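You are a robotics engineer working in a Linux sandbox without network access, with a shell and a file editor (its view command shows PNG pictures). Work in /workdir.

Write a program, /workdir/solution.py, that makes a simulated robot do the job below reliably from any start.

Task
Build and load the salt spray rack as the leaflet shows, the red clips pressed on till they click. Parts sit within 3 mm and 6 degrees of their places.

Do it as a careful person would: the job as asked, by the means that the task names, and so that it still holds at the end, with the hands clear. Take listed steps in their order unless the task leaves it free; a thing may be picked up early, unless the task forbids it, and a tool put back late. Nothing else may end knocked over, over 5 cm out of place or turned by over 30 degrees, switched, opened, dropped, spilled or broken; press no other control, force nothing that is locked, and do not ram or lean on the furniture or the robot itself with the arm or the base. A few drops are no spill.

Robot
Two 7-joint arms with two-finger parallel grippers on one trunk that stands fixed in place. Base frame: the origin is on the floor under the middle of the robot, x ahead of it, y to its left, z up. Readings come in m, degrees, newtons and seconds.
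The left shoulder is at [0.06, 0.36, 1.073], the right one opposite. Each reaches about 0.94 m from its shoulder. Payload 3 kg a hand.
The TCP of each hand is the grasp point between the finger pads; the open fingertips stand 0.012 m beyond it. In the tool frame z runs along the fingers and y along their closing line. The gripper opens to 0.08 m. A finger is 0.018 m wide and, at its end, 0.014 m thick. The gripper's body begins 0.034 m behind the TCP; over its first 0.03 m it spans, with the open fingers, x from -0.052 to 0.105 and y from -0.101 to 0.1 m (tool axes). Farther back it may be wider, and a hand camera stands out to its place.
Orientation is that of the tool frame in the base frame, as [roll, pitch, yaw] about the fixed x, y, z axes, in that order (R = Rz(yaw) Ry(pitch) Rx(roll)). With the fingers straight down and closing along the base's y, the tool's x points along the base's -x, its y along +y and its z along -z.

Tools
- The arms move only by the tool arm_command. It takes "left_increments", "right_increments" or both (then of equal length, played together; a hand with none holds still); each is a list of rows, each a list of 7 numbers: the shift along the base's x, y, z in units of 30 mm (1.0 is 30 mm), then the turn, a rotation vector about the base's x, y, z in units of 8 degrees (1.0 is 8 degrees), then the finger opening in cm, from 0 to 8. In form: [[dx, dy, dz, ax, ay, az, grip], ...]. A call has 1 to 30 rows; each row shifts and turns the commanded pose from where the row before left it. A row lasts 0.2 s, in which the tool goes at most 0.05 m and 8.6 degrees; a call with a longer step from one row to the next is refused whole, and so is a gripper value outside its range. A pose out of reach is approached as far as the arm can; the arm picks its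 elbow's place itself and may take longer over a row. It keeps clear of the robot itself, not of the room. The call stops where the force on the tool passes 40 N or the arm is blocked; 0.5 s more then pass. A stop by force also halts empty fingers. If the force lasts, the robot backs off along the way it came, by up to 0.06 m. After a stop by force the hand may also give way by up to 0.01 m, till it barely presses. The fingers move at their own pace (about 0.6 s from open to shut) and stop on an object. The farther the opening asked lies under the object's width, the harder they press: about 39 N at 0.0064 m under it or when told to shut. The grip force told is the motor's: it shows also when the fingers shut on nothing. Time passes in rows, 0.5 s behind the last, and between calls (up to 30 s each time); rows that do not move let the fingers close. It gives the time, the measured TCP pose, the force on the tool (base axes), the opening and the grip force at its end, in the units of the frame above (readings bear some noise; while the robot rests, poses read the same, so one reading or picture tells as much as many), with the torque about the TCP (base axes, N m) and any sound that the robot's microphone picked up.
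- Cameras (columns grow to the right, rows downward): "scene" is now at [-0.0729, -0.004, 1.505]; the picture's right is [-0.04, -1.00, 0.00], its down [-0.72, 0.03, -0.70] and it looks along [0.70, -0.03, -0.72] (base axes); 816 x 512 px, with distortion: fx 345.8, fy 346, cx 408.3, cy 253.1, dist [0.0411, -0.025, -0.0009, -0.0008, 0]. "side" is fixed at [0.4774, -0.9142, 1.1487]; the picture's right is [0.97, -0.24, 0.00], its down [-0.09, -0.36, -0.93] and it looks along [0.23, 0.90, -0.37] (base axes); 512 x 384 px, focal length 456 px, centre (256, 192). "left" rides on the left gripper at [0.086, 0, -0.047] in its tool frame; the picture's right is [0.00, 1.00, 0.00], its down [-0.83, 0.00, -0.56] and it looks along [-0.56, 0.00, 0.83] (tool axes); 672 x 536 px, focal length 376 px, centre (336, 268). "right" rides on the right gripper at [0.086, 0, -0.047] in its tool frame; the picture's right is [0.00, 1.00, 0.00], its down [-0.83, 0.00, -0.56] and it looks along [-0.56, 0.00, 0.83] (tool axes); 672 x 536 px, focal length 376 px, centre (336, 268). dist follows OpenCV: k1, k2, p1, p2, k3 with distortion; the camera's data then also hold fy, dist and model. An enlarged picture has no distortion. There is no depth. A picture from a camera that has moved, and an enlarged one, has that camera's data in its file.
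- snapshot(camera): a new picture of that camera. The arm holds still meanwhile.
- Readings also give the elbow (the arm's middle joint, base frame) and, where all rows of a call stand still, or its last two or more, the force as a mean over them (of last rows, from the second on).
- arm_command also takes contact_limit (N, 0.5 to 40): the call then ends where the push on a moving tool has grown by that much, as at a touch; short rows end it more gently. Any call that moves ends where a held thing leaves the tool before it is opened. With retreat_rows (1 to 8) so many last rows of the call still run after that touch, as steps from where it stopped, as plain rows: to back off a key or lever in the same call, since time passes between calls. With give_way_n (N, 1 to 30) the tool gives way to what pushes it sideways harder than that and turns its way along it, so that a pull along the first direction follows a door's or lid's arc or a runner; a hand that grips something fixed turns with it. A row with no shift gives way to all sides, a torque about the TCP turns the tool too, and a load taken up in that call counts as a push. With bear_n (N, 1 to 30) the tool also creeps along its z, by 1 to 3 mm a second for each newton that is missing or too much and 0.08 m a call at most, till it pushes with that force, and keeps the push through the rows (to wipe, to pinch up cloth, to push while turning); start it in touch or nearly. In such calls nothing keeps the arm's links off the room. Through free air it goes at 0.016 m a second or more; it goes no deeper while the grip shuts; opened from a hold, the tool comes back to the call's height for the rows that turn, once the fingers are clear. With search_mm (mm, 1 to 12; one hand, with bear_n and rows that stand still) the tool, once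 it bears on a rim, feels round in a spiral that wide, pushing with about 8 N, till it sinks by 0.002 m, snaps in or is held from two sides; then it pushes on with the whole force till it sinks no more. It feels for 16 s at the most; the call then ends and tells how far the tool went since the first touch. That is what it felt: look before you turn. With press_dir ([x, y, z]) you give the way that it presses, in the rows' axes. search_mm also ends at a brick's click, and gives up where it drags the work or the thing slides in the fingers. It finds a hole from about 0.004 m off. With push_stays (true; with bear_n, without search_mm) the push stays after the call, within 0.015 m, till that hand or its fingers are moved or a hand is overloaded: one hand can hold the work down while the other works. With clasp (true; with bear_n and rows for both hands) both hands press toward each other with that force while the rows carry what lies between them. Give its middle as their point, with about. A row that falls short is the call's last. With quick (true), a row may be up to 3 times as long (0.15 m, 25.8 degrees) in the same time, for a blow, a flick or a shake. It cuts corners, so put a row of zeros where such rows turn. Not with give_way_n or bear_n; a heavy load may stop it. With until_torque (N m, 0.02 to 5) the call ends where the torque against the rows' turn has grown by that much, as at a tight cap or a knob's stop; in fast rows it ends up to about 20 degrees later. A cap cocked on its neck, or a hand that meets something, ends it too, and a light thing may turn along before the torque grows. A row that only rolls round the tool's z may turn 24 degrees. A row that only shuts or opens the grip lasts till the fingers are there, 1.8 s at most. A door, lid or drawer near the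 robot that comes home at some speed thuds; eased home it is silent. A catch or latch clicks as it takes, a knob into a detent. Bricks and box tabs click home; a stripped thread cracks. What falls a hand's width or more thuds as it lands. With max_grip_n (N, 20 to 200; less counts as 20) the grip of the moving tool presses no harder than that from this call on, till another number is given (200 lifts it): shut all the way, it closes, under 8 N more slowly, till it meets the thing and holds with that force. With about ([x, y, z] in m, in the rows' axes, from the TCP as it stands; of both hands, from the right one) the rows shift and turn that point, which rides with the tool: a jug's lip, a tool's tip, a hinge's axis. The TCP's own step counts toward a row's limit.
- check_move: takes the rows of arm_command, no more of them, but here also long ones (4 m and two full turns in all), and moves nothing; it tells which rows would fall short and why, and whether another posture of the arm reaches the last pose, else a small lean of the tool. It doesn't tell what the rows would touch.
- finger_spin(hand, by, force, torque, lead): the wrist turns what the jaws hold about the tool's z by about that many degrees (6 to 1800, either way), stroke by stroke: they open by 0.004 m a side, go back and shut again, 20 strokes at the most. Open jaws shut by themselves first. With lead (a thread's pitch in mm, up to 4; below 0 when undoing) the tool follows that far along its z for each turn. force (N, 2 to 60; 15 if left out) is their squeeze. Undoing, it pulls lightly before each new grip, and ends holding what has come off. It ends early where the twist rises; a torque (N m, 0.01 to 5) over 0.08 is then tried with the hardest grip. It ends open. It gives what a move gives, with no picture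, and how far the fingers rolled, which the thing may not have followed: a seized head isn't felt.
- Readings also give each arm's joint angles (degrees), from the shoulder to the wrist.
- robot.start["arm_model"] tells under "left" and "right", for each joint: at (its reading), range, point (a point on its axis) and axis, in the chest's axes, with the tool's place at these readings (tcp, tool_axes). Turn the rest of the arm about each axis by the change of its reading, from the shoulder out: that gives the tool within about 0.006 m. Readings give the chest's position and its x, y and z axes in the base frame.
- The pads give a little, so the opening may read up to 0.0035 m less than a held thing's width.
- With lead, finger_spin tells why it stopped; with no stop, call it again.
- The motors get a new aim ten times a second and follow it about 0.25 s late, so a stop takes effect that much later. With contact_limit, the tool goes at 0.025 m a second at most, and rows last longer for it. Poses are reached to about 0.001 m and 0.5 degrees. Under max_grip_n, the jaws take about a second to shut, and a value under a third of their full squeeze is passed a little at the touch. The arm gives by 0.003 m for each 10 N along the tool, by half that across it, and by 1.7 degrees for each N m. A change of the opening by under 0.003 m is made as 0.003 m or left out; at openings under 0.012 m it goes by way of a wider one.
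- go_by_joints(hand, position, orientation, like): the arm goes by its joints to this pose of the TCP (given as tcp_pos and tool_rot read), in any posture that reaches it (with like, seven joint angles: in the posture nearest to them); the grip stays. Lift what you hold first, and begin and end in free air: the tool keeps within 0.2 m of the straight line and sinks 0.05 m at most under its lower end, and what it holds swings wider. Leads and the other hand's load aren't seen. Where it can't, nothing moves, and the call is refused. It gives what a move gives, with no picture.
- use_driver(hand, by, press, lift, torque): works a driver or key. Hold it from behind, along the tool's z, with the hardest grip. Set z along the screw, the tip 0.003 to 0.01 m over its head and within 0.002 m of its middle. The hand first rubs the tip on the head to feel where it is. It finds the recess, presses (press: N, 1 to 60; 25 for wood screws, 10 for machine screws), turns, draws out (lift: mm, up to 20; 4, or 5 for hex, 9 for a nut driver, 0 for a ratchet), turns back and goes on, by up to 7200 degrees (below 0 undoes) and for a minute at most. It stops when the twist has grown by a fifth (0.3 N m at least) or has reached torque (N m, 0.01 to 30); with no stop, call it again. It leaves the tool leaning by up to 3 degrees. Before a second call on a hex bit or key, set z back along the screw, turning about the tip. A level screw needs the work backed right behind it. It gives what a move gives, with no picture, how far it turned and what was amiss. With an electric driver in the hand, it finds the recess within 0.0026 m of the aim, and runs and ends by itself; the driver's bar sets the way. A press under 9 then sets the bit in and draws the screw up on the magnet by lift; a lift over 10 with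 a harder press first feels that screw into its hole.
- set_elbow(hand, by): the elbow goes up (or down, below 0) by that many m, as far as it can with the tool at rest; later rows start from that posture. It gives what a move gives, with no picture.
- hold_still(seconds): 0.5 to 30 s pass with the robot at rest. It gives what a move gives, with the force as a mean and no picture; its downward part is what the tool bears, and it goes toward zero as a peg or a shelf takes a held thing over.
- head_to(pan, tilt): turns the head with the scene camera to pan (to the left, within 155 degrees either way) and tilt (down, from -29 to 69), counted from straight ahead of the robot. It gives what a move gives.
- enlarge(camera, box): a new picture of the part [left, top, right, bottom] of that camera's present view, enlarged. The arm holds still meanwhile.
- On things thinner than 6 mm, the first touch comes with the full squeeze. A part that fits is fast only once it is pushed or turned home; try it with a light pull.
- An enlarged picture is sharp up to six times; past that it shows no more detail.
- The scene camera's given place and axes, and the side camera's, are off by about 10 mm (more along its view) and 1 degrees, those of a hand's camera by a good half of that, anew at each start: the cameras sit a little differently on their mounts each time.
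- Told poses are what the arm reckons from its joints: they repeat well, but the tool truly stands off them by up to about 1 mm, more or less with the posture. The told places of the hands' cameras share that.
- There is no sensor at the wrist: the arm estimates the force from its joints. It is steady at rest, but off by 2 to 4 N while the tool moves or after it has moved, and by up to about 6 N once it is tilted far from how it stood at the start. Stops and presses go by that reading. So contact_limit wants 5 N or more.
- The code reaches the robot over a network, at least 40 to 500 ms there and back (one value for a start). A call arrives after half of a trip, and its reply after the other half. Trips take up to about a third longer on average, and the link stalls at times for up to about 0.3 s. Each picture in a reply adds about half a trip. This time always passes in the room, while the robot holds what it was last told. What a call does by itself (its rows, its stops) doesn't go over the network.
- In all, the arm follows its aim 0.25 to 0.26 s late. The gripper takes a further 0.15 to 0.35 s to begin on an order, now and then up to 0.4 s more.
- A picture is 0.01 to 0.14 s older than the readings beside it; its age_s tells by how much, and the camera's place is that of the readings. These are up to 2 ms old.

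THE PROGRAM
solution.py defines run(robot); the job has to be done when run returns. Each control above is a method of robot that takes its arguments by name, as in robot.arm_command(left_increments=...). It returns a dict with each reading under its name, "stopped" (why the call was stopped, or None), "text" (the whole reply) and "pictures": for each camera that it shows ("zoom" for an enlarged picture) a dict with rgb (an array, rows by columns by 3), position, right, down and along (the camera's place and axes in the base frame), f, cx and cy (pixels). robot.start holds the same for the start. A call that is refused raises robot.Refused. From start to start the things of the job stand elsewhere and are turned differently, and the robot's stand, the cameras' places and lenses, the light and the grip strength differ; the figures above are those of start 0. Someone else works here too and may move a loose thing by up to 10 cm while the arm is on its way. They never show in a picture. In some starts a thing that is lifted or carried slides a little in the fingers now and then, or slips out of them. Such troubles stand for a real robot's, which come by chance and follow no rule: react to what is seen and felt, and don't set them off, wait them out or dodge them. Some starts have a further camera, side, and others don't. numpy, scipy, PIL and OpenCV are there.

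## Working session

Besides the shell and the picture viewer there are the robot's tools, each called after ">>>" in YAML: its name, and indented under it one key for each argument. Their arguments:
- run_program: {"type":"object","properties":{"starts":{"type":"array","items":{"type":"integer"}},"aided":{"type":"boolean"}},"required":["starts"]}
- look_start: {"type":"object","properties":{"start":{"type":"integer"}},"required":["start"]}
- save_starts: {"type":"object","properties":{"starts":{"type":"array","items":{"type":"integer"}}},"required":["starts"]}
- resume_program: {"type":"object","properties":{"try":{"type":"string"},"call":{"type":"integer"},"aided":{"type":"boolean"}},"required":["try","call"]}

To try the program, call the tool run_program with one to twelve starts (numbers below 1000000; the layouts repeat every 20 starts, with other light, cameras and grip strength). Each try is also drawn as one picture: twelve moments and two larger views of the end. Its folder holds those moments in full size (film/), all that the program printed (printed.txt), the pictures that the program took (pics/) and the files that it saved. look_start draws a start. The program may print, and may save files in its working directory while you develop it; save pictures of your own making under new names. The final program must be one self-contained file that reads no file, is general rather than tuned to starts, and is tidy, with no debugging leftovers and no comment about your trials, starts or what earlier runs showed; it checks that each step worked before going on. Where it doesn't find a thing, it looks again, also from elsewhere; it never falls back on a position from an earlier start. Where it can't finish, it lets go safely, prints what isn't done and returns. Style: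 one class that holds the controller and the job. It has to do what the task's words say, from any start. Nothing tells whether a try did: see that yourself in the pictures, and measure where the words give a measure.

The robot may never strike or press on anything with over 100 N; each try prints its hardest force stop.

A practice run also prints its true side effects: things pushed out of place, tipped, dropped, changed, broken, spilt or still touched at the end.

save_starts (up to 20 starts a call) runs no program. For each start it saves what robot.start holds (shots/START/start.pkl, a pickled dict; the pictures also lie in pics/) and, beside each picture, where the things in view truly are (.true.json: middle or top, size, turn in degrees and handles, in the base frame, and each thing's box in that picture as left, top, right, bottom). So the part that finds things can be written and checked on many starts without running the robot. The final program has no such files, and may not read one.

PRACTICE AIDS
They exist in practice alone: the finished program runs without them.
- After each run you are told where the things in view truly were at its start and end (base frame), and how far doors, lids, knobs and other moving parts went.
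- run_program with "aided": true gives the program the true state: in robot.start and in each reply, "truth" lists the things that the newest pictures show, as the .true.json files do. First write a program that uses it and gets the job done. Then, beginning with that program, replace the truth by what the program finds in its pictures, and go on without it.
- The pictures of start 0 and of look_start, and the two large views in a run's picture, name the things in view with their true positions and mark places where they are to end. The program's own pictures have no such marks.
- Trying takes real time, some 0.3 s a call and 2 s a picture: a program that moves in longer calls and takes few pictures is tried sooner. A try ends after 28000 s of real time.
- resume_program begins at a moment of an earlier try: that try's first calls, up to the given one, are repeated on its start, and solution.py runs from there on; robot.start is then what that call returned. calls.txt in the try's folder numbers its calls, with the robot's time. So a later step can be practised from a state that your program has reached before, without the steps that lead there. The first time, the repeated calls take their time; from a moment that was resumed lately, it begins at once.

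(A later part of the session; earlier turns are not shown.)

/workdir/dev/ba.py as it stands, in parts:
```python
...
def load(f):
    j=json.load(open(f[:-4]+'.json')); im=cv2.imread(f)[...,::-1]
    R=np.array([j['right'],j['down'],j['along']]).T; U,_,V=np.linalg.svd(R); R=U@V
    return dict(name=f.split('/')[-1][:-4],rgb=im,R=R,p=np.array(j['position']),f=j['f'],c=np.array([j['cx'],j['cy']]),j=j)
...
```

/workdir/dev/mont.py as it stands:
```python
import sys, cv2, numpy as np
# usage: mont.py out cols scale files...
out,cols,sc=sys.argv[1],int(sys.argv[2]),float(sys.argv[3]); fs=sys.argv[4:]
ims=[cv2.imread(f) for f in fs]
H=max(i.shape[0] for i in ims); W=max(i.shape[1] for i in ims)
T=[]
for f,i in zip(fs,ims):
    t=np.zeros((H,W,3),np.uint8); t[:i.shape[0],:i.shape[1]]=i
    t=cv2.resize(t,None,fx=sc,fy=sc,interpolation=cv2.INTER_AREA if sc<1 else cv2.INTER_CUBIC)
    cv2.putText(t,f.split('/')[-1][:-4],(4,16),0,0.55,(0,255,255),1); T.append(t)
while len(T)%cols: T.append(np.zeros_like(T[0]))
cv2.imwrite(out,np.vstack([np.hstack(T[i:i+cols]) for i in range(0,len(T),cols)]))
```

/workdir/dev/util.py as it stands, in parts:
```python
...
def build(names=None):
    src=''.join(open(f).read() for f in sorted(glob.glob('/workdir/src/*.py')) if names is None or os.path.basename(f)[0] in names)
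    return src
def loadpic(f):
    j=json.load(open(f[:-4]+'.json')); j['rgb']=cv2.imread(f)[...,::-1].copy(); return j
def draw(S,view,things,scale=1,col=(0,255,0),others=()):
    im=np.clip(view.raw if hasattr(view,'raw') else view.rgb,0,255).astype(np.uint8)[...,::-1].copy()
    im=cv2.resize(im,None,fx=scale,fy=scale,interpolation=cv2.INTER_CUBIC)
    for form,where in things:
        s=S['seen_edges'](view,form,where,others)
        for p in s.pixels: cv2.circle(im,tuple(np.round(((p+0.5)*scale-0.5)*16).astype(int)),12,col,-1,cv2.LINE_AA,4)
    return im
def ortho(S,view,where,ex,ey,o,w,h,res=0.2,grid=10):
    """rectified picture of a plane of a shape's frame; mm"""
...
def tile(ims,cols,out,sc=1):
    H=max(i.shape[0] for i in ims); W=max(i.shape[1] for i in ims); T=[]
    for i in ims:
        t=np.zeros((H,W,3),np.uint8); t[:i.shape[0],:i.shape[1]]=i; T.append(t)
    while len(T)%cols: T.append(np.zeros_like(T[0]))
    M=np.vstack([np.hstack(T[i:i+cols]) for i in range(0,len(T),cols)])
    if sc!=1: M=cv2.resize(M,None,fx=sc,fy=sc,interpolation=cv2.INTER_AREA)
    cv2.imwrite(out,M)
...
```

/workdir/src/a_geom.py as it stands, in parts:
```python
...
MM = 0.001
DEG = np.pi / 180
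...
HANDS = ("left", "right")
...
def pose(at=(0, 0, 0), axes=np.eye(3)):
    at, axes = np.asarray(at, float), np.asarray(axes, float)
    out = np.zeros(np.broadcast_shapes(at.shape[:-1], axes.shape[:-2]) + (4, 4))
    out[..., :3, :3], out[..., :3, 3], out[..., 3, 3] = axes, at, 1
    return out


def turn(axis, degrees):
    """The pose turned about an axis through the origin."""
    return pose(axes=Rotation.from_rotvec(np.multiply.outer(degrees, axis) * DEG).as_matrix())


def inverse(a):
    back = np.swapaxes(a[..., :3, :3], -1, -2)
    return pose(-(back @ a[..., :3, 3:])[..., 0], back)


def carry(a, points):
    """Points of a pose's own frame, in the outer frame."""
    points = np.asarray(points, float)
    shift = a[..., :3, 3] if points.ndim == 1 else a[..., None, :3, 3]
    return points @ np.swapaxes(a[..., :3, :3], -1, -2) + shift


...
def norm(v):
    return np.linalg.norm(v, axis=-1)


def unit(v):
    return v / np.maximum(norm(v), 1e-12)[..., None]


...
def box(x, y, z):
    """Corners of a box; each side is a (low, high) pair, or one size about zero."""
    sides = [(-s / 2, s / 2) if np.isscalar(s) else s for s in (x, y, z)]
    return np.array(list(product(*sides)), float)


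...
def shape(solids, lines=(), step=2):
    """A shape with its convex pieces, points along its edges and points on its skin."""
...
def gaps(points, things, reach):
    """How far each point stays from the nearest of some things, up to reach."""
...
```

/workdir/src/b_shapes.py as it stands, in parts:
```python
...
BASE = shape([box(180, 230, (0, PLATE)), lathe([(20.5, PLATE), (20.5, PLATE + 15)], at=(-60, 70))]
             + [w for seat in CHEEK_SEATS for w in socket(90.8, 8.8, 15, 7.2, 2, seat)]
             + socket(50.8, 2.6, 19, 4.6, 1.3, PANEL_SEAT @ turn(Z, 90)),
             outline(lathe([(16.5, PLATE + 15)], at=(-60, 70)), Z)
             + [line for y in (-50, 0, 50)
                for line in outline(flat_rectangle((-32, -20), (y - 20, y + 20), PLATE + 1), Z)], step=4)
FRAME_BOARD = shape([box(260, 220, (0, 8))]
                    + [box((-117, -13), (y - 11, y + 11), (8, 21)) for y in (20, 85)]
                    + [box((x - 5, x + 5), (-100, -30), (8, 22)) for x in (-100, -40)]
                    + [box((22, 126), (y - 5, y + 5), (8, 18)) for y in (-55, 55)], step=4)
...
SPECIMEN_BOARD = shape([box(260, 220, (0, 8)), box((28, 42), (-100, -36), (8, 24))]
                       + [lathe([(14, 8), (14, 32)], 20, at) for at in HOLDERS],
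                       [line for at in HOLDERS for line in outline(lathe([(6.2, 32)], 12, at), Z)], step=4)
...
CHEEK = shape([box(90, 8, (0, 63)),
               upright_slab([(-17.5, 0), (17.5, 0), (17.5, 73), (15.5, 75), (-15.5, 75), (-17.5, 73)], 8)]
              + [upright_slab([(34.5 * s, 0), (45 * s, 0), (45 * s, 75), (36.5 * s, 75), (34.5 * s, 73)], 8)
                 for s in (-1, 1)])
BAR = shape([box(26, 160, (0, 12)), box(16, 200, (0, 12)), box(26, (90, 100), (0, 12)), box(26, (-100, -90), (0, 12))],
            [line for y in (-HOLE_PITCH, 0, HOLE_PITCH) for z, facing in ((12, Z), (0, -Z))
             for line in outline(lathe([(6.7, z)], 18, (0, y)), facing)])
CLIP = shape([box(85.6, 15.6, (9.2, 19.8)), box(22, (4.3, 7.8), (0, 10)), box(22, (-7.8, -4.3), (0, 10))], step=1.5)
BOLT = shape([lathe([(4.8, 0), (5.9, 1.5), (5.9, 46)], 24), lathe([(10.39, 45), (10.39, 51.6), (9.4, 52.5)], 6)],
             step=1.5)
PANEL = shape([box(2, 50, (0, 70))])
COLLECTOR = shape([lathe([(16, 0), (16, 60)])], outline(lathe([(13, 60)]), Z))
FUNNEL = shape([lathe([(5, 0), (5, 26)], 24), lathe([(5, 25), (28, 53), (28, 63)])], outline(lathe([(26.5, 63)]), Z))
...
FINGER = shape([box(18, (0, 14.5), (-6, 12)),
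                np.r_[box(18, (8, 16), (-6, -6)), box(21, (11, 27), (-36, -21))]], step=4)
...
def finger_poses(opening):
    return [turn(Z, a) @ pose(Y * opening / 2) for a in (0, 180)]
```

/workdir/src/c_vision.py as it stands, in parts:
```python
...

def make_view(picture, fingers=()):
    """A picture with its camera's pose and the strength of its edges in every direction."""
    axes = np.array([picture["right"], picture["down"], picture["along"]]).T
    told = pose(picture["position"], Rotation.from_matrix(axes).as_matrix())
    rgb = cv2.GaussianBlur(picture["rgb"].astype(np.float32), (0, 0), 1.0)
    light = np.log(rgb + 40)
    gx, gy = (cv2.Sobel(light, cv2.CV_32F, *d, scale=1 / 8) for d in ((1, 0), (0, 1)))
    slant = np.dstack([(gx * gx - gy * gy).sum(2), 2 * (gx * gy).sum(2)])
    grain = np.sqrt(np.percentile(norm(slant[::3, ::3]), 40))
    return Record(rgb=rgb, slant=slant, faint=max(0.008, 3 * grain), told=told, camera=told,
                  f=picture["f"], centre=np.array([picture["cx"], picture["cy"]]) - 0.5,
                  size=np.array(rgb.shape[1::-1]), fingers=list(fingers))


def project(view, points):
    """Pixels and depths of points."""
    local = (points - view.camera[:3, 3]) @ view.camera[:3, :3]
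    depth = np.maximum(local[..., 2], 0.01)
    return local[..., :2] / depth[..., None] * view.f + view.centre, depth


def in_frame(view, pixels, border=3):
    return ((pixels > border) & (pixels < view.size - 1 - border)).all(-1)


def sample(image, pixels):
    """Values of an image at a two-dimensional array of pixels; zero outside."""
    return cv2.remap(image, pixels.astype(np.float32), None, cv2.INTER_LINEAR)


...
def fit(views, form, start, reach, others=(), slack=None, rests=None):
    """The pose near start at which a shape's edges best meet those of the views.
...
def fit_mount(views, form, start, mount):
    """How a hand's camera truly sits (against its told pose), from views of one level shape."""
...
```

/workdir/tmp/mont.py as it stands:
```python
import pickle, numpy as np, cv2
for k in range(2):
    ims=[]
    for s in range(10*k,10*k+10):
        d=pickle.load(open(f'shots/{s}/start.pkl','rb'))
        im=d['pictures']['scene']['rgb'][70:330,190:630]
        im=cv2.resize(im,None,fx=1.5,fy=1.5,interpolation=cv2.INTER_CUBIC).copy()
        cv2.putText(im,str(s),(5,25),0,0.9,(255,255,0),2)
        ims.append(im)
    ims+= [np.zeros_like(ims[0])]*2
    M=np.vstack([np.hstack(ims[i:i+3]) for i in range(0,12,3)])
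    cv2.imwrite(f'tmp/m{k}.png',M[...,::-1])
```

```bash
cd /workdir && cat > src/f_search.py <<'E'


# ---------------------------------------------------------------------------------------------
# Searching pictures for a thing whose pose is not known
# ---------------------------------------------------------------------------------------------

# Hue and its leeway in degrees, then the ranges of strength and of lightness against the grey base.
COLOURS = dict(red=(-8, 25, (0.3, 9), (-9, 9)), orange=(-48, 17, (0.6, 9), (-9, 9)),
               yellow=(-80, 13, (0.45, 9), (-9, 9)), wood=(-56, 22, (0.2, 0.6), (-9, 9)),
               blue=(128, 40, (0.15, 9), (-9, 9)), green=(-148, 35, (0.18, 9), (-9, 9)),
               grey=(0, 999, (-1, 0.17), (-0.6, 9)), white=(0, 999, (-1, 0.19), (0.2, 9)),
               black=(0, 999, (-1, 0.33), (-9, -0.5)), mirror=(-56, 130, (-1, 0.6), (-1.1, 9)))


def tint(view, colour):
    """How well each pixel of a view shows a colour, from 0 to 1."""
    if colour not in view.tints:
        r, g, b = (np.log(view.rgb + 12) - np.log(view.grey + 12).astype(np.float32)).transpose(2, 0, 1)
        hue, leeway, strength, lightness = COLOURS[colour]
        off = np.abs((np.arctan2(b - g, r - g) / DEG - hue + 180) % 360 - 180)
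        s, light = np.hypot(r - g, b - g), np.maximum(np.maximum(r, g), b)
        margins = (leeway - off) / 8, (s - strength[0]) / 0.08, (strength[1] - s) / 0.08, \
            (light - lightness[0]) / 0.2, (lightness[1] - light) / 0.2
        view.tints[colour] = np.clip(np.min(margins, 0) + 0.5, 0, 1).astype(np.float32)
    return view.tints[colour]


def cover(view, things, grow):
    """The pixels in which a view shows some things, grown by a few."""
    mask = np.zeros(view.rgb.shape[:2], np.uint8)
    for thing in things:
        for piece in thing.shape.pieces:
            pixels, depth = project(view, carry(thing.pose, piece.faces.reshape(-1, 3)))
            if depth.min() > 0.02:
                cv2.fillConvexPoly(mask, cv2.convexHull(np.rint(pixels).astype(np.int32)), 1)
    return cv2.dilate(mask, np.ones((2 * grow + 1,) * 2, np.uint8))


def clues(view, colour, found):
    """Layers of evidence: the colour, the direction of edges, the nearness of edges, and where the
    view is free to show something new."""
    if view.grain is None:
        lines = view.slant / (norm(view.slant)[..., None] + (2.5 * view.faint) ** 2)
        view.grain = np.dstack([1.6 * cv2.GaussianBlur(lines, (0, 0), 1.5),
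                                cv2.dilate(norm(lines), np.ones((11, 11), np.uint8))])
    free = 1 - (cover(view, view.fingers, 10) | cover(view, found, 1)).astype(np.float32)
    return np.dstack([tint(view, colour), view.grain, np.ones_like(free)])[..., [0, 1, 2, 3]] * free[..., None], free


def pick(image, pixels):
    """Values of an image at any array of pixels; zero outside."""
    flat = pixels.reshape(-1, 2)
    rows = np.resize(flat, (len(flat) // 2000 + 1, 2000, 2))
    return sample(image, rows).reshape(-1, *image.shape[2:])[:len(flat)].reshape(pixels.shape[:-1] + image.shape[2:])


def likeness(views, layers, form, poses):
    """How well each of many poses of a shape agrees with the views: its colour, and its edges."""
    edges = form.edges
    some = np.random.default_rng(0).permutation(len(edges.at))[:260]
    at, along, n1, n2, sharp = (a[some] for a in (edges.at, edges.along, edges.n1, edges.n2, edges.sharp))
    points, ahead, skin = carry(poses, at), carry(poses, at + 0.1 * MM * along), carry(poses, form.skin[:30])
    sums = np.zeros((4, len(poses)))
    for view, (layer, free) in zip(views, layers):
        pixels = project(view, skin)[0]
        sums[0] += pick(layer, pixels)[..., 0].sum(1)
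        sums[1] += pick(free, pixels).sum(1)
        eye = carry(inverse(poses), view.camera[:3, 3])
        c1, c2 = eye @ n1.T - (at * n1).sum(1), eye @ n2.T - (at * n2).sum(1)
        which, point = np.nonzero((c1 * c2 < 0) | sharp & (np.minimum(c1, c2) > 0))
        pixels = project(view, points[which, point])[0]
        dx, dy = unit(project(view, ahead[which, point])[0] - pixels).T
        weight = np.where(c1[which, point] * c2[which, point] < 0, 1, 0.4)
        seen = pick(layer, pixels)
        sums[2] += np.bincount(which, weight * (seen[:, 1] * (dy * dy - dx * dx) - seen[:, 2] * 2 * dx * dy), len(poses))
        sums[3] += np.bincount(which, weight * pick(free, pixels), len(poses))
    return sums[0] / (sums[1] + 15), sums[2] / (sums[3] + 15)


def hot_spots(views, layers, grid):
    """Points of a grid at which the views agree on the colour, the best first."""
    votes, voters = 0, 0
    for view, (layer, free) in zip(views, layers):
        pixels = project(view, grid)[0]
        votes, voters = votes + pick(layer[..., 0] * layer[..., 3], pixels), voters + pick(free, pixels)
    heat = ndimage.gaussian_filter((votes / (voters + 0.7)) ** 4, 0.7)
    while heat.max() > 0.01:
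        best = grid.reshape(-1, 3)[heat.argmax()]
        heat[norm(grid[..., :2] - best[:2]) < 0.022] = 0
        yield best


def guesses(views, layers, kind, spot, bench, random):
    """The likeliest poses of a kind of thing that takes in a spot, bred from random ones."""
    form, count = kind.shape, 1200
    loose = np.array([1, 1, 1, 1, 1, 1] if kind.grips else [1, 1, 0, 0, 0, 1])
    rests = kind.rests[random.integers(len(kind.rests), size=count)]
    leaning = (random.random(count) < 0.3) * loose[3]
    poses = turn(Z, random.uniform(0, 360, count)) @ turn(X, random.normal(0, 20, count) * leaning) \
        @ turn(Z, random.uniform(0, 360, count)) @ rests
    held = form.skin[random.integers(len(form.skin), size=count)]
    poses[:, :3, 3] = spot + random.normal(0, 3 * MM, (count, 3)) - (poses[:, :3, :3] @ held[..., None])[..., 0]
    height = carry(poses, form.corners)[..., 2].min(1) - bench
    poses[:, 2, 3] += np.clip(height, 0, 0.1 * loose[2]) * (random.random(count) < 0.7) - height
    size, middle = norm(form.high - form.low), (form.high + form.low) / 2
    for spread in (0.12, 0.08, 0.05, 0.03, 0.02, 0):
        best = poses[np.argsort(-np.add(*likeness(views, layers, form, poses)))[:24]]
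        if not spread:
            return best
        poses = np.repeat(best, 12, 0)
        steps = random.normal(0, spread, (len(poses), 6)) * loose * np.repeat([size * 0.6, 2], 3)
        steps *= random.random((len(poses), 6)) < 0.6
        steps[::12] = 0
        centres = carry(poses, middle)
        poses = pose(centres + steps[:, :3], Rotation.from_rotvec(steps[:, 3:]).as_matrix()) @ pose(-centres) @ poses
        poses[:, 2, 3] += np.maximum(0, bench - carry(poses, form.corners)[..., 2].min(1))
E
python - <<'E'
import re
f='/workdir/src/c_vision.py'; s=open(f).read()
s=s.replace('def make_view(picture, fingers=()):','def make_view(picture, fingers=(), mount=np.eye(4), grey=np.full(3, 150.0)):')
s=s.replace('''    grain = np.sqrt(np.percentile(norm(slant[::3, ::3]), 40))
    return Record(rgb=rgb, slant=slant, faint=max(0.008, 3 * grain), told=told, camera=told,
''','''    noise = np.sqrt(np.percentile(norm(slant[::3, ::3]), 40))
    return Record(rgb=rgb, grey=grey, tints={}, slant=slant, grain=None, faint=max(0.008, 3 * noise),
                  told=told, camera=told @ mount,
''')
open(f,'w').write(s)
E
cat > dev/t5.py <<'E'
from util import *
import pickle,time,json
S={}; exec(build('abcdef'),S); globals().update(S)
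I=np.eye(4)
def K(name,shape,colour,rests,count,grips=1): return Record(name=name,shape=shape,colour=colour,rests=np.array(rests),count=count,grips=grips)
BR=[I,I,turn(X,86),turn(X,86)@turn(Z,30),turn(X,180)]
kinds=[K('frame',FRAME_BOARD,'wood',[I],1,0),K('spec',SPECIMEN_BOARD,'wood',[I],1,0),K('cheek',CHEEK,'blue',[I,I,turn(X,90)],2),K('bar',BAR,'white',[I,I,turn(Y,90)],2),K('clip',CLIP,'red',[I,turn(X,90),turn(X,180)],2),
 K('funnel',FUNNEL,'orange',[I,turn(X,67),turn(X,180)],1),K('coll',COLLECTOR,'grey',[I,turn(X,90)],1),K('yellow',BOLT,'yellow',BR,2),K('black',BOLT,'black',BR,2),K('panel',PANEL,'mirror',[I,turn(Y,90)],1),K('zinc',BOLT,'grey',BR,2)]
st=int(sys.argv[1]); by={0:(0.74,-0.05),1:(0.79,-0.1)}[st]
d=pickle.load(open(f'../runs/006_start{st}/survey.pkl','rb'))
V={'left':[],'right':[]}
for tag,hand,tool,p in d['log'][1:]:
    v=make_view(p,[Record(shape=FINGER,pose=tool@f) for f in finger_poses(0.08)]); v.raw=p['rgb']; v.tag=tag; V[hand].append(v)
for h in HANDS:
    m,w=fit_mount(V[h][:4],BASE,pose((*by,0.74)),np.eye(4))
    grey=np.median(np.concatenate([pick(v.rgb,project(v,carry(w,box((0,70),100,(14,14))*MM))[0]) for v in V[h][:4]]),0); print(grey)
    for v in V[h]: v.camera=v.told@m; v.grey=grey
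views=V['left']+V['right']; bench=w[2,3]
things=[Record(shape=BASE,pose=w,kind=None)]; found=[]
grid=np.moveaxis(np.mgrid[-0.33:0.24:0.006,-0.56:0.58:0.006,0.006:0.075:0.008],0,-1)+w[:3,3]
rnd=np.random.default_rng(0)
for k in kinds:
    t0=time.time(); n=0; tries=0
    while n<k.count and tries<12:
        layers=[clues(v,k.colour,found) for v in views]
        for spot in hot_spots(views,layers,grid):
            if k.grips and gaps(spot[None],things,0.01)[0]<0.002: continue
            tries+=1
            use=[i for i,v in enumerate(views) if in_frame(v,project(v,spot)[0],20) and norm(v.camera[:3,3]-spot)<0.5]
            vs,ls=[views[i] for i in use],[layers[i] for i in use]
            g=guesses(vs,ls,k,spot,bench,rnd)
            p,s=fit(vs,k.shape,g[0],3*MM if k.grips else 8*MM,things)
            c,e=likeness(vs,ls,k.shape,np.array([g[0],p]))
            print('  ',k.name,np.round(spot,3),len(vs),np.round(carry(p,(k.shape.low+k.shape.high)/2),3),'tilt %.0f'%(np.arccos(p[2,2])/DEG),'sup %.2f'%s,np.round(c,2),np.round(e,2))
            if s>0.55 and c[1]>0.4:
                things.append(Record(shape=k.shape,pose=p,kind=k)); n+=1
                if k.grips: found.append(things[-1])
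                break
            if tries>=12: break
        else: break
    print(k.name,n,'%.1fs'%(time.time()-t0))
tile([draw(S,v,[(t.shape,t.pose) for t in things],1) for v in (views[5],views[6],views[13],views[14])],2,'../tmp/a.png')
E
cd dev && python t5.py 1
```

```text
[159.21925 151.55743 143.92201]
[162.69186 155.38919 148.20215]
   frame [ 0.651 -0.287  0.769] 7 [ 0.749 -0.359  0.75 ] tilt 0 sup 0.47 [0.83 0.82] [0.5  0.52]
   frame [0.837 0.121 0.745] 11 [0.751 0.182 0.751] tilt 0 sup 0.66 [0.72 0.72] [0.74 0.78]
frame 1 3.6s
   spec [ 0.651 -0.287  0.769] 7 [ 0.749 -0.359  0.755] tilt 0 sup 0.75 [0.82 0.81] [0.73 0.75]
spec 1 0.9s
   cheek [ 1.005 -0.527  0.809] 2 [ 0.993 -0.558  0.843] tilt 17 sup 0.47 [0.73 0.69] [0.47 0.46]
   cheek [ 0.999 -0.551  0.801] 2 [ 0.993 -0.545  0.847] tilt 24 sup 0.48 [0.64 0.63] [0.54 0.58]
   cheek [0.735 0.265 0.777] 4 [0.694 0.272 0.786] tilt 1 sup 0.86 [0.72 0.72] [0.84 0.86]
   cheek [ 1.005 -0.527  0.809] 2 [ 1.039 -0.532  0.812] tilt 83 sup 0.44 [0.55 0.53] [0.65 0.65]
   cheek [ 0.999 -0.551  0.801] 2 [ 0.977 -0.539  0.798] tilt 88 sup 0.44 [0.7  0.67] [0.42 0.49]
   cheek [0.651 0.211 0.809] 4 [0.688 0.207 0.786] tilt 0 sup 0.87 [0.76 0.74] [0.83 0.86]
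cheek 2 2.5s
   bar [0.807 0.217 0.769] 5 [0.796 0.178 0.764] tilt 1 sup 0.91 [0.74 0.75] [0.85 0.96]
   bar [0.957 0.175 0.745] 6 [0.926 0.231 0.746] tilt 3 sup 0.81 [0.72 0.69] [0.78 0.83]
bar 2 1.7s
   clip [0.645 0.025 0.745] 9 [0.628 0.004 0.749] tilt 90 sup 0.84 [0.9  0.91] [0.94 0.96]
   clip [0.669 0.337 0.745] 4 [0.658 0.337 0.75 ] tilt 91 sup 0.84 [0.81 0.82] [0.93 0.91]
clip 2 1.9s
   funnel [ 0.903 -0.347  0.753] 8 [ 0.904 -0.347  0.756] tilt 68 sup 0.72 [0.72 0.69] [0.94 1.  ]
funnel 1 0.9s
   coll [ 1.029 -0.173  0.793] 7 [ 1.004 -0.21   0.764] tilt 91 sup 0.39 [0.92 0.89] [0.58 0.5 ]
   coll [0.993 0.121 0.745] 5 [1.007 0.121 0.753] tilt 97 sup 0.38 [0.87 0.87] [0.45 0.49]
   coll [ 1.023 -0.023  0.785] 8 [ 1.007 -0.052  0.754] tilt 96 sup 0.34 [0.91 0.91] [0.41 0.39]
   coll [ 1.017 -0.257  0.785] 6 [ 1.007 -0.238  0.761] tilt 99 sup 0.30 [0.9  0.89] [0.51 0.41]
   coll [0.993 0.145 0.745] 4 [1.008 0.121 0.751] tilt 98 sup 0.44 [0.88 0.88] [0.48 0.56]
   coll [ 1.029 -0.095  0.793] 5 [ 1.015 -0.115  0.771] tilt 10 sup 0.37 [0.88 0.87] [0.42 0.38]
   coll [ 1.029 -0.059  0.769] 7 [ 1.014 -0.083  0.771] tilt 4 sup 0.39 [0.92 0.92] [0.4  0.39]
   coll [1.017 0.031 0.777] 7 [1.009 0.032 0.752] tilt 89 sup 0.37 [0.93 0.93] [0.35 0.35]
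   coll [1.017 0.055 0.785] 5 [1.007 0.032 0.753] tilt 95 sup 0.36 [0.88 0.88] [0.4  0.44]
   coll [ 0.921 -0.425  0.745] 4 [ 0.912 -0.438  0.757] tilt 86 sup 0.27 [0.86 0.84] [0.3  0.23]
   coll [1.017 0.007 0.777] 8 [1.006 0.016 0.754] tilt 96 sup 0.39 [0.94 0.93] [0.38 0.41]
   coll [ 0.999 -0.101  0.745] 8 [ 1.015 -0.115  0.77 ] tilt 15 sup 0.39 [0.91 0.9 ] [0.46 0.36]
coll 0 4.7s
   yellow [ 0.693 -0.245  0.745] 10 [ 0.692 -0.243  0.766] tilt 1 sup 0.75 [0.85 0.85] [0.81 0.81]
   yellow [0.933 0.385 0.761] 3 [0.937 0.375 0.757] tilt 64 sup 0.39 [0.8  0.77] [0.4  0.44]
   yellow [0.909 0.397 0.761] 3 [0.919 0.386 0.767] tilt 3 sup 0.39 [0.85 0.8 ] [0.32 0.23]
   yellow [0.891 0.469 0.745] 2 [0.89  0.462 0.747] tilt 93 sup 0.39 [0.78 0.79] [0.34 0.27]
   yellow [ 0.711 -0.287  0.785] 8 [ 0.714 -0.29   0.774] tilt 1 sup 0.62 [0.58 0.59] [0.42 0.41]
yellow 2 2.2s
   black [ 0.891 -0.353  0.745] 8 [ 0.886 -0.352  0.747] tilt 94 sup 0.30 [0.79 0.56] [0.44 0.26]
   black [ 0.825 -0.443  0.793] 4 [ 0.826 -0.443  0.773] tilt 1 sup 0.64 [0.54 0.51] [0.65 0.68]
   black [ 0.891 -0.353  0.745] 8 [ 0.898 -0.36   0.765] tilt 153 sup 0.17 [0.83 0.79] [0.35 0.28]
   black [0.891 0.403 0.745] 3 [0.895 0.387 0.75 ] tilt 72 sup 0.30 [0.45 0.45] [0.31 0.34]
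   black [ 0.903 -0.509  0.745] 4 [ 0.898 -0.543  0.744] tilt 89 sup 0.23 [0.88 0.85] [0.22 0.21]
   black [ 0.903 -0.533  0.745] 4 [ 0.899 -0.562  0.746] tilt 84 sup 0.18 [0.85 0.81] [0.25 0.21]
   black [ 0.693 -0.359  0.793] 6 [ 0.695 -0.365  0.773] tilt 1 sup 0.68 [0.53 0.51] [0.65 0.63]
black 2 3.0s
   panel [ 0.993 -0.101  0.745] 8 [ 0.973 -0.085  0.759] tilt 86 sup 0.30 [0.94 0.94] [0.64 0.62]
   panel [ 1.029 -0.179  0.793] 7 [ 1.052 -0.185  0.806] tilt 17 sup 0.39 [0.89 0.89] [0.61 0.59]
   panel [ 1.029 -0.203  0.801] 7 [ 1.022 -0.216  0.75 ] tilt 92 sup 0.43 [0.93 0.92] [0.57 0.54]
   panel [ 0.993 -0.125  0.745] 7 [ 1.01  -0.131  0.764] tilt 88 sup 0.53 [0.93 0.93] [0.57 0.54]
   panel [ 0.993 -0.029  0.745] 8 [ 0.975 -0.048  0.757] tilt 90 sup 0.37 [0.94 0.94] [0.64 0.53]
   panel [ 0.993 -0.071  0.745] 8 [ 0.966 -0.102  0.764] tilt 57 sup 0.27 [0.94 0.94] [0.55 0.58]
   panel [ 1.029 -0.227  0.801] 7 [ 1.031 -0.217  0.812] tilt 92 sup 0.47 [0.89 0.88] [0.59 0.61]
   panel [ 1.023 -0.143  0.785] 6 [ 1.017 -0.142  0.757] tilt 87 sup 0.45 [0.92 0.92] [0.53 0.56]
   panel [ 0.993 -0.149  0.745] 7 [ 0.974 -0.146  0.76 ] tilt 87 sup 0.32 [0.93 0.93] [0.7  0.73]
   panel [ 0.993 -0.173  0.745] 7 [ 0.976 -0.183  0.758] tilt 90 sup 0.36 [0.93 0.93] [0.75 0.77]
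   panel [0.993 0.097 0.745] 5 [0.984 0.099 0.787] tilt 11 sup 0.59 [0.82 0.81] [0.7  0.73]
panel 1 8.4s
   zinc [ 1.029 -0.173  0.793] 7 [ 1.036 -0.176  0.806] tilt 31 sup 0.37 [0.88 0.88] [0.4  0.25]
   zinc [ 1.023 -0.023  0.785] 8 [ 1.027 -0.02   0.779] tilt 10 sup 0.36 [0.92 0.91] [0.32 0.32]
   zinc [ 1.017 -0.257  0.785] 6 [ 1.005 -0.263  0.767] tilt 5 sup 0.37 [0.88 0.88] [0.33 0.29]
   zinc [ 1.029 -0.095  0.793] 5 [ 1.022 -0.112  0.788] tilt 75 sup 0.35 [0.88 0.88] [0.35 0.3 ]
   zinc [ 1.029 -0.059  0.769] 7 [ 1.022 -0.04   0.766] tilt 60 sup 0.30 [0.93 0.93] [0.29 0.29]
   zinc [1.017 0.031 0.777] 7 [1.016 0.047 0.773] tilt 58 sup 0.32 [0.92 0.92] [0.31 0.21]
   zinc [0.993 0.145 0.745] 4 [1.005 0.149 0.769] tilt 163 sup 0.38 [0.87 0.87] [0.3  0.25]
   zinc [ 0.921 -0.425  0.745] 4 [ 0.918 -0.424  0.765] tilt 1 sup 0.74 [0.84 0.83] [0.69 0.69]
   zinc [ 1.029 -0.173  0.793] 7 [ 1.036 -0.176  0.806] tilt 30 sup 0.37 [0.89 0.87] [0.37 0.29]
   zinc [ 1.023 -0.023  0.785] 8 [ 1.028 -0.02   0.778] tilt 10 sup 0.35 [0.93 0.92] [0.3 0.3]
   zinc [ 1.017 -0.257  0.785] 6 [ 1.011 -0.263  0.766] tilt 155 sup 0.39 [0.89 0.82] [0.33 0.28]
   zinc [ 1.029 -0.095  0.793] 5 [ 1.026 -0.12   0.782] tilt 87 sup 0.38 [0.89 0.89] [0.36 0.35]
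zinc 1 5.3s
```

```bash
cd /workdir/dev && cat > ld.py <<'E'
from util import *
import pickle,time,json
S={}; exec(build('abcdef'),S); globals().update(S)
def load(st,by):
    d=pickle.load(open(f'../runs/006_start{st}/survey.pkl','rb'))
    V={'left':[],'right':[]}; M={}
    for tag,hand,tool,p in d['log'][1:]:
        v=make_view(p,[Record(shape=FINGER,pose=tool@f) for f in finger_poses(0.08)]); v.raw=p['rgb']; v.tag=tag; V[hand].append(v)
    for h in HANDS:
        m,w=fit_mount(V[h][:4],BASE,pose((*by,0.74)),np.eye(4)); M[h]=m
        grey=np.median(np.concatenate([pick(v.rgb,project(v,carry(w,box((0,70),100,(14,14))*MM))[0]) for v in V[h][:4]]),0)
        for v in V[h]: v.camera=v.told@m; v.grey=grey
    sc=make_view(d['log'][0][3]); sc.raw=d['log'][0][3]['rgb']
    return V['left']+V['right'],w,M,sc
E
cat > t6.py <<'E'
from ld import *
views,w,M,sc=load(1,(0.79,-0.1))
ims=[]
for i in (12,13,14,15): ims.append(ortho(S,views[i],w,-Y,-X,(250,-470,75),420,420,0.9,20))
for i in (5,6,7,1): ims.append(ortho(S,views[i],w,-Y,-X,(250,60,0),420,420,0.9,20))
tile(ims,4,'../tmp/a.png')
E
python t6.py; cat ../runs/003_start1/leafA.json | head -c 600
```

```text
{"position": [0.6391, -0.0906, 1.0852], "right": [0.0038, 1.0, 0.0011], "down": [0.515, -0.0029, 0.8571], "along": [0.8571, -0.0027, -0.515], "f": 376.1, "cx": 336.0, "cy": 268.0, "age_s": 0.033, "truth": [{"name": "rack cheek", "centre": [0.695, 0.272, 0.785], "size": [0.008, 0.09, 0.075], "yaw": -95.0, "tilt": 0, "foot_top_z": [0.748, 0.823]}, {"name": "hanger bar", "centre": [0.797, 0.178, 0.764], "size": [0.2, 0.026, 0.012], "yaw": -95.0, "tilt": 0, "foot_top_z": [0.758, 0.77]}, {"name": "rack cheek", "centre": [0.689, 0.207, 0.785], "size": [0.008, 0.09, 0.075], "yaw": -95.0, "tilt": 0, "
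```

```bash
cd /workdir/dev && python mont.py ../tmp/b.png 2 1.3 ../runs/003_start1/leafA.png ../runs/006_start1/pics/020_left.png
```

```text
(no output)
```

View /workdir/tmp/a.png

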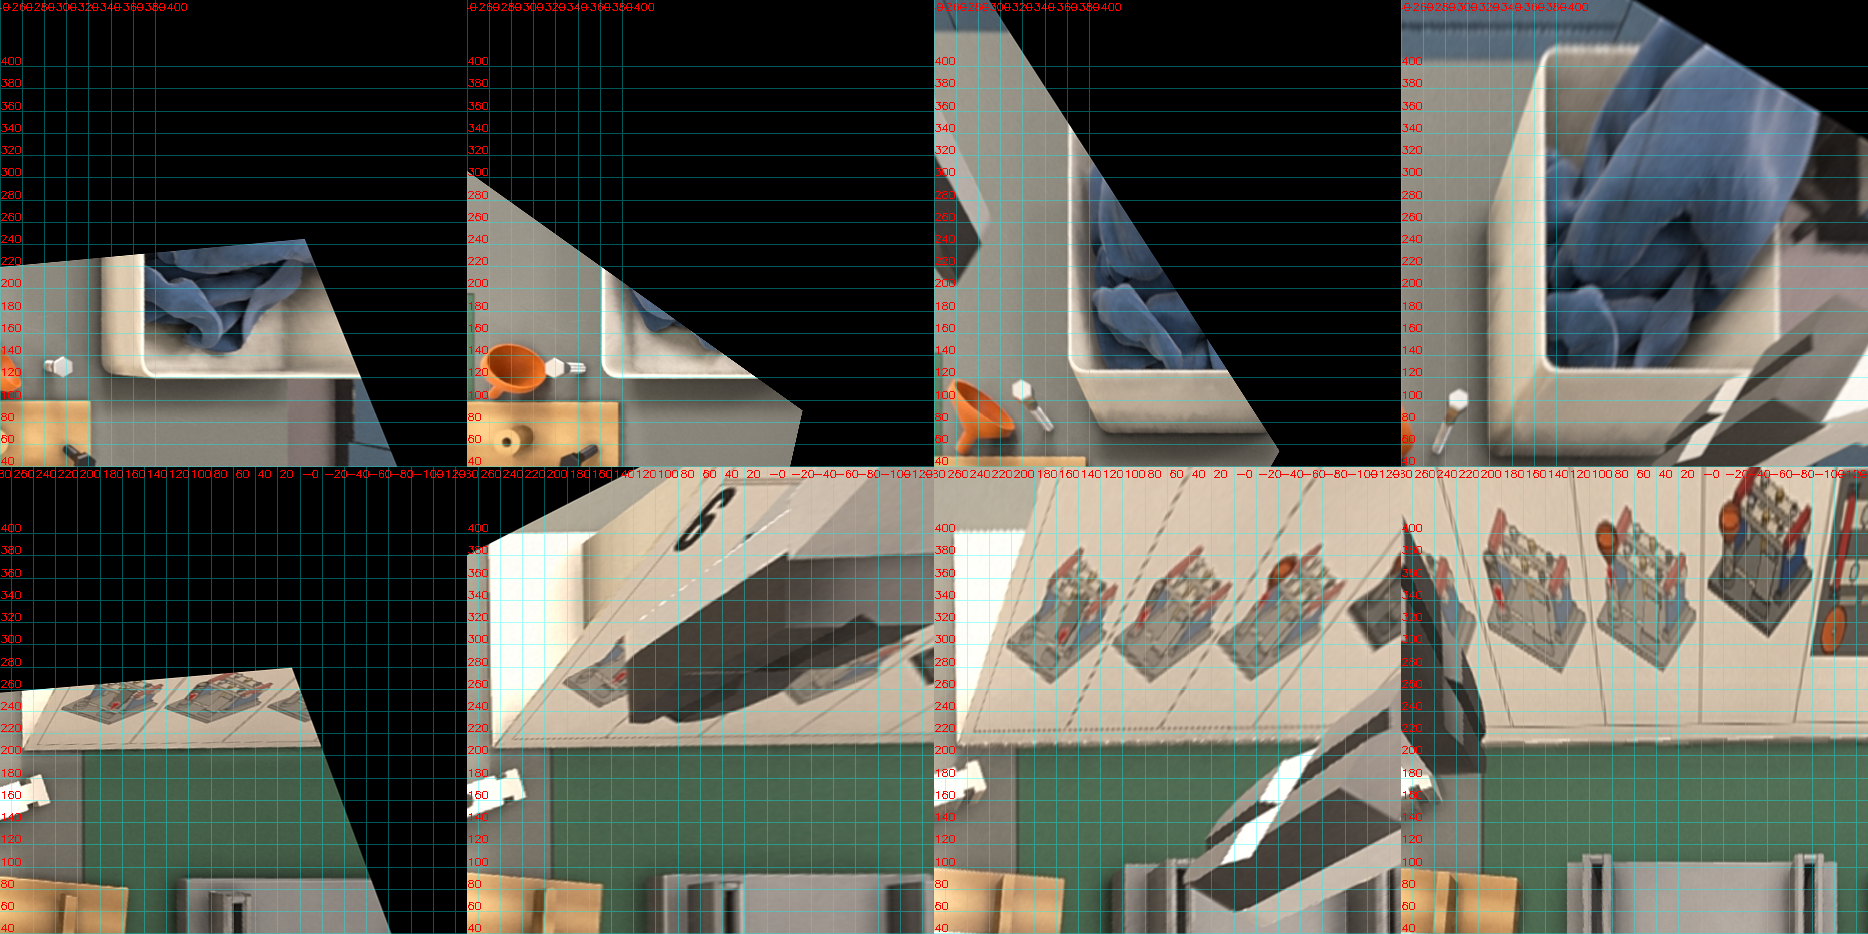

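View /workdir/tmp/b.png

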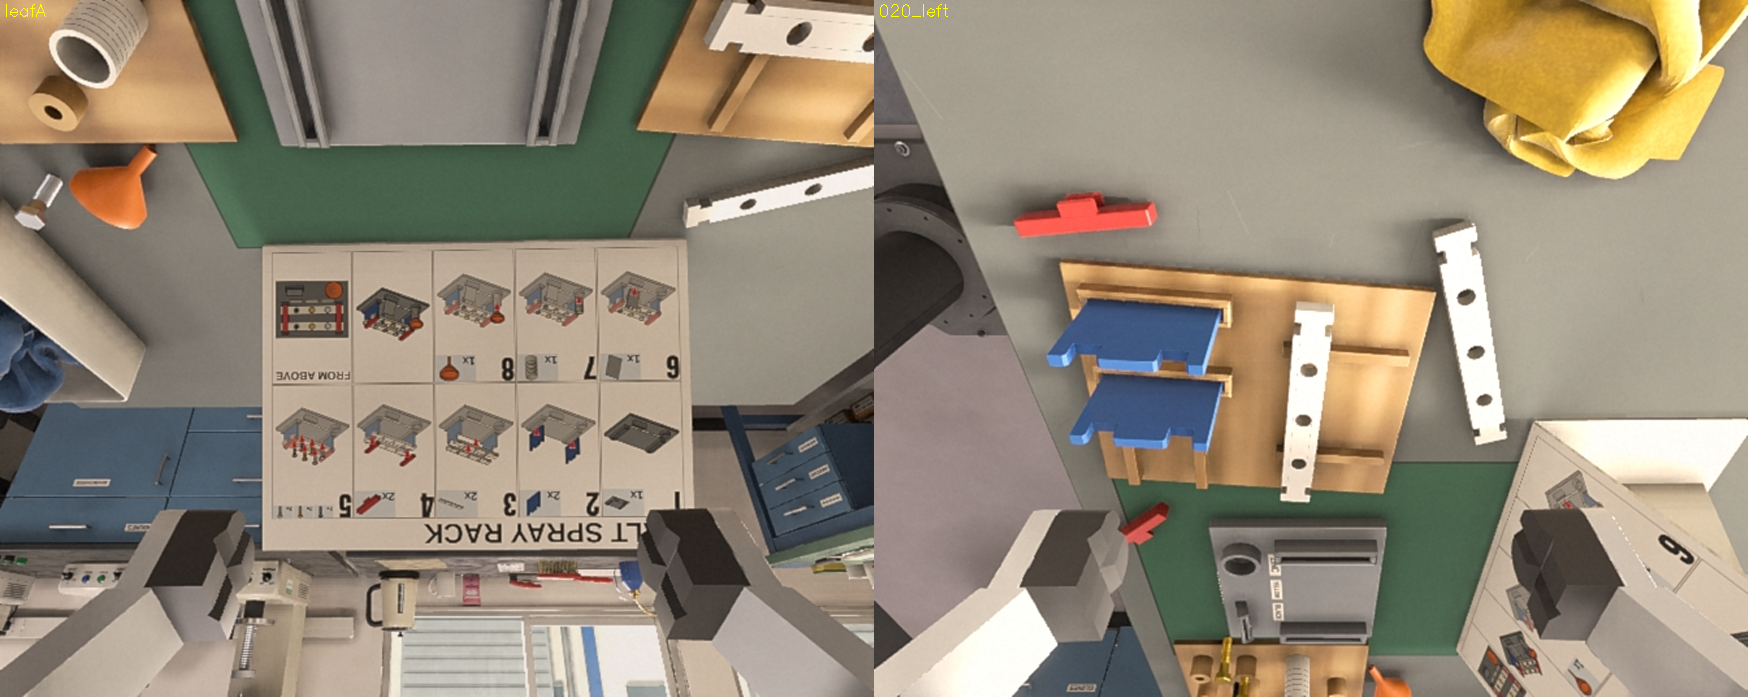

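```bash
cd /workdir/dev && cat > t7.py <<'E'
from ld import *
views,w,M,sc=load(1,(0.79,-0.1))
p=loadpic('../runs/003_start1/leafA.png')
for h in HANDS:
  v=make_view(p,mount=M[h])
  def ray(x,y): return v.camera[:3,:3]@np.r_[((np.array([x,y])+0.5)/1.3-0.5-v.centre)/v.f,1]
  c=v.camera[:3,3]
  b=[c+r*(0.744-c[2])/r[2] for r in (ray(264,246),ray(685,240))]; W=norm(b[0]-b[1])
  r1,r2=ray(263.5,550),ray(692.5,548); k=W/norm(r1-r2)
  print(b,W,c+k*r1,c+k*r2)
  print([c+r*(0.74-c[2])/r[2] for r in (ray(238,248),ray(630,237))])
E
python t7.py
```

```text
[array([ 0.9978906, -0.2671472,  0.744    ]), array([0.99305708, 0.15092957, 0.744     ])] 0.4181047081213209 [ 1.14460528 -0.2641641   1.00493802] [1.14728901 0.15392813 1.0031391 ]
[array([ 1.00472031, -0.29655752,  0.74      ]), array([0.99254106, 0.09748495, 0.74      ])]
[array([ 1.00915483, -0.26278307,  0.744     ]), array([1.00010738, 0.15799251, 0.744     ])] 0.42087283180227747 [ 1.15457399 -0.25948665  1.00744283] [1.15097788 0.16137071 1.00773872]
[array([ 1.01642751, -0.29212327,  0.74      ]), array([1.00012946, 0.10390366, 0.74      ])]
```

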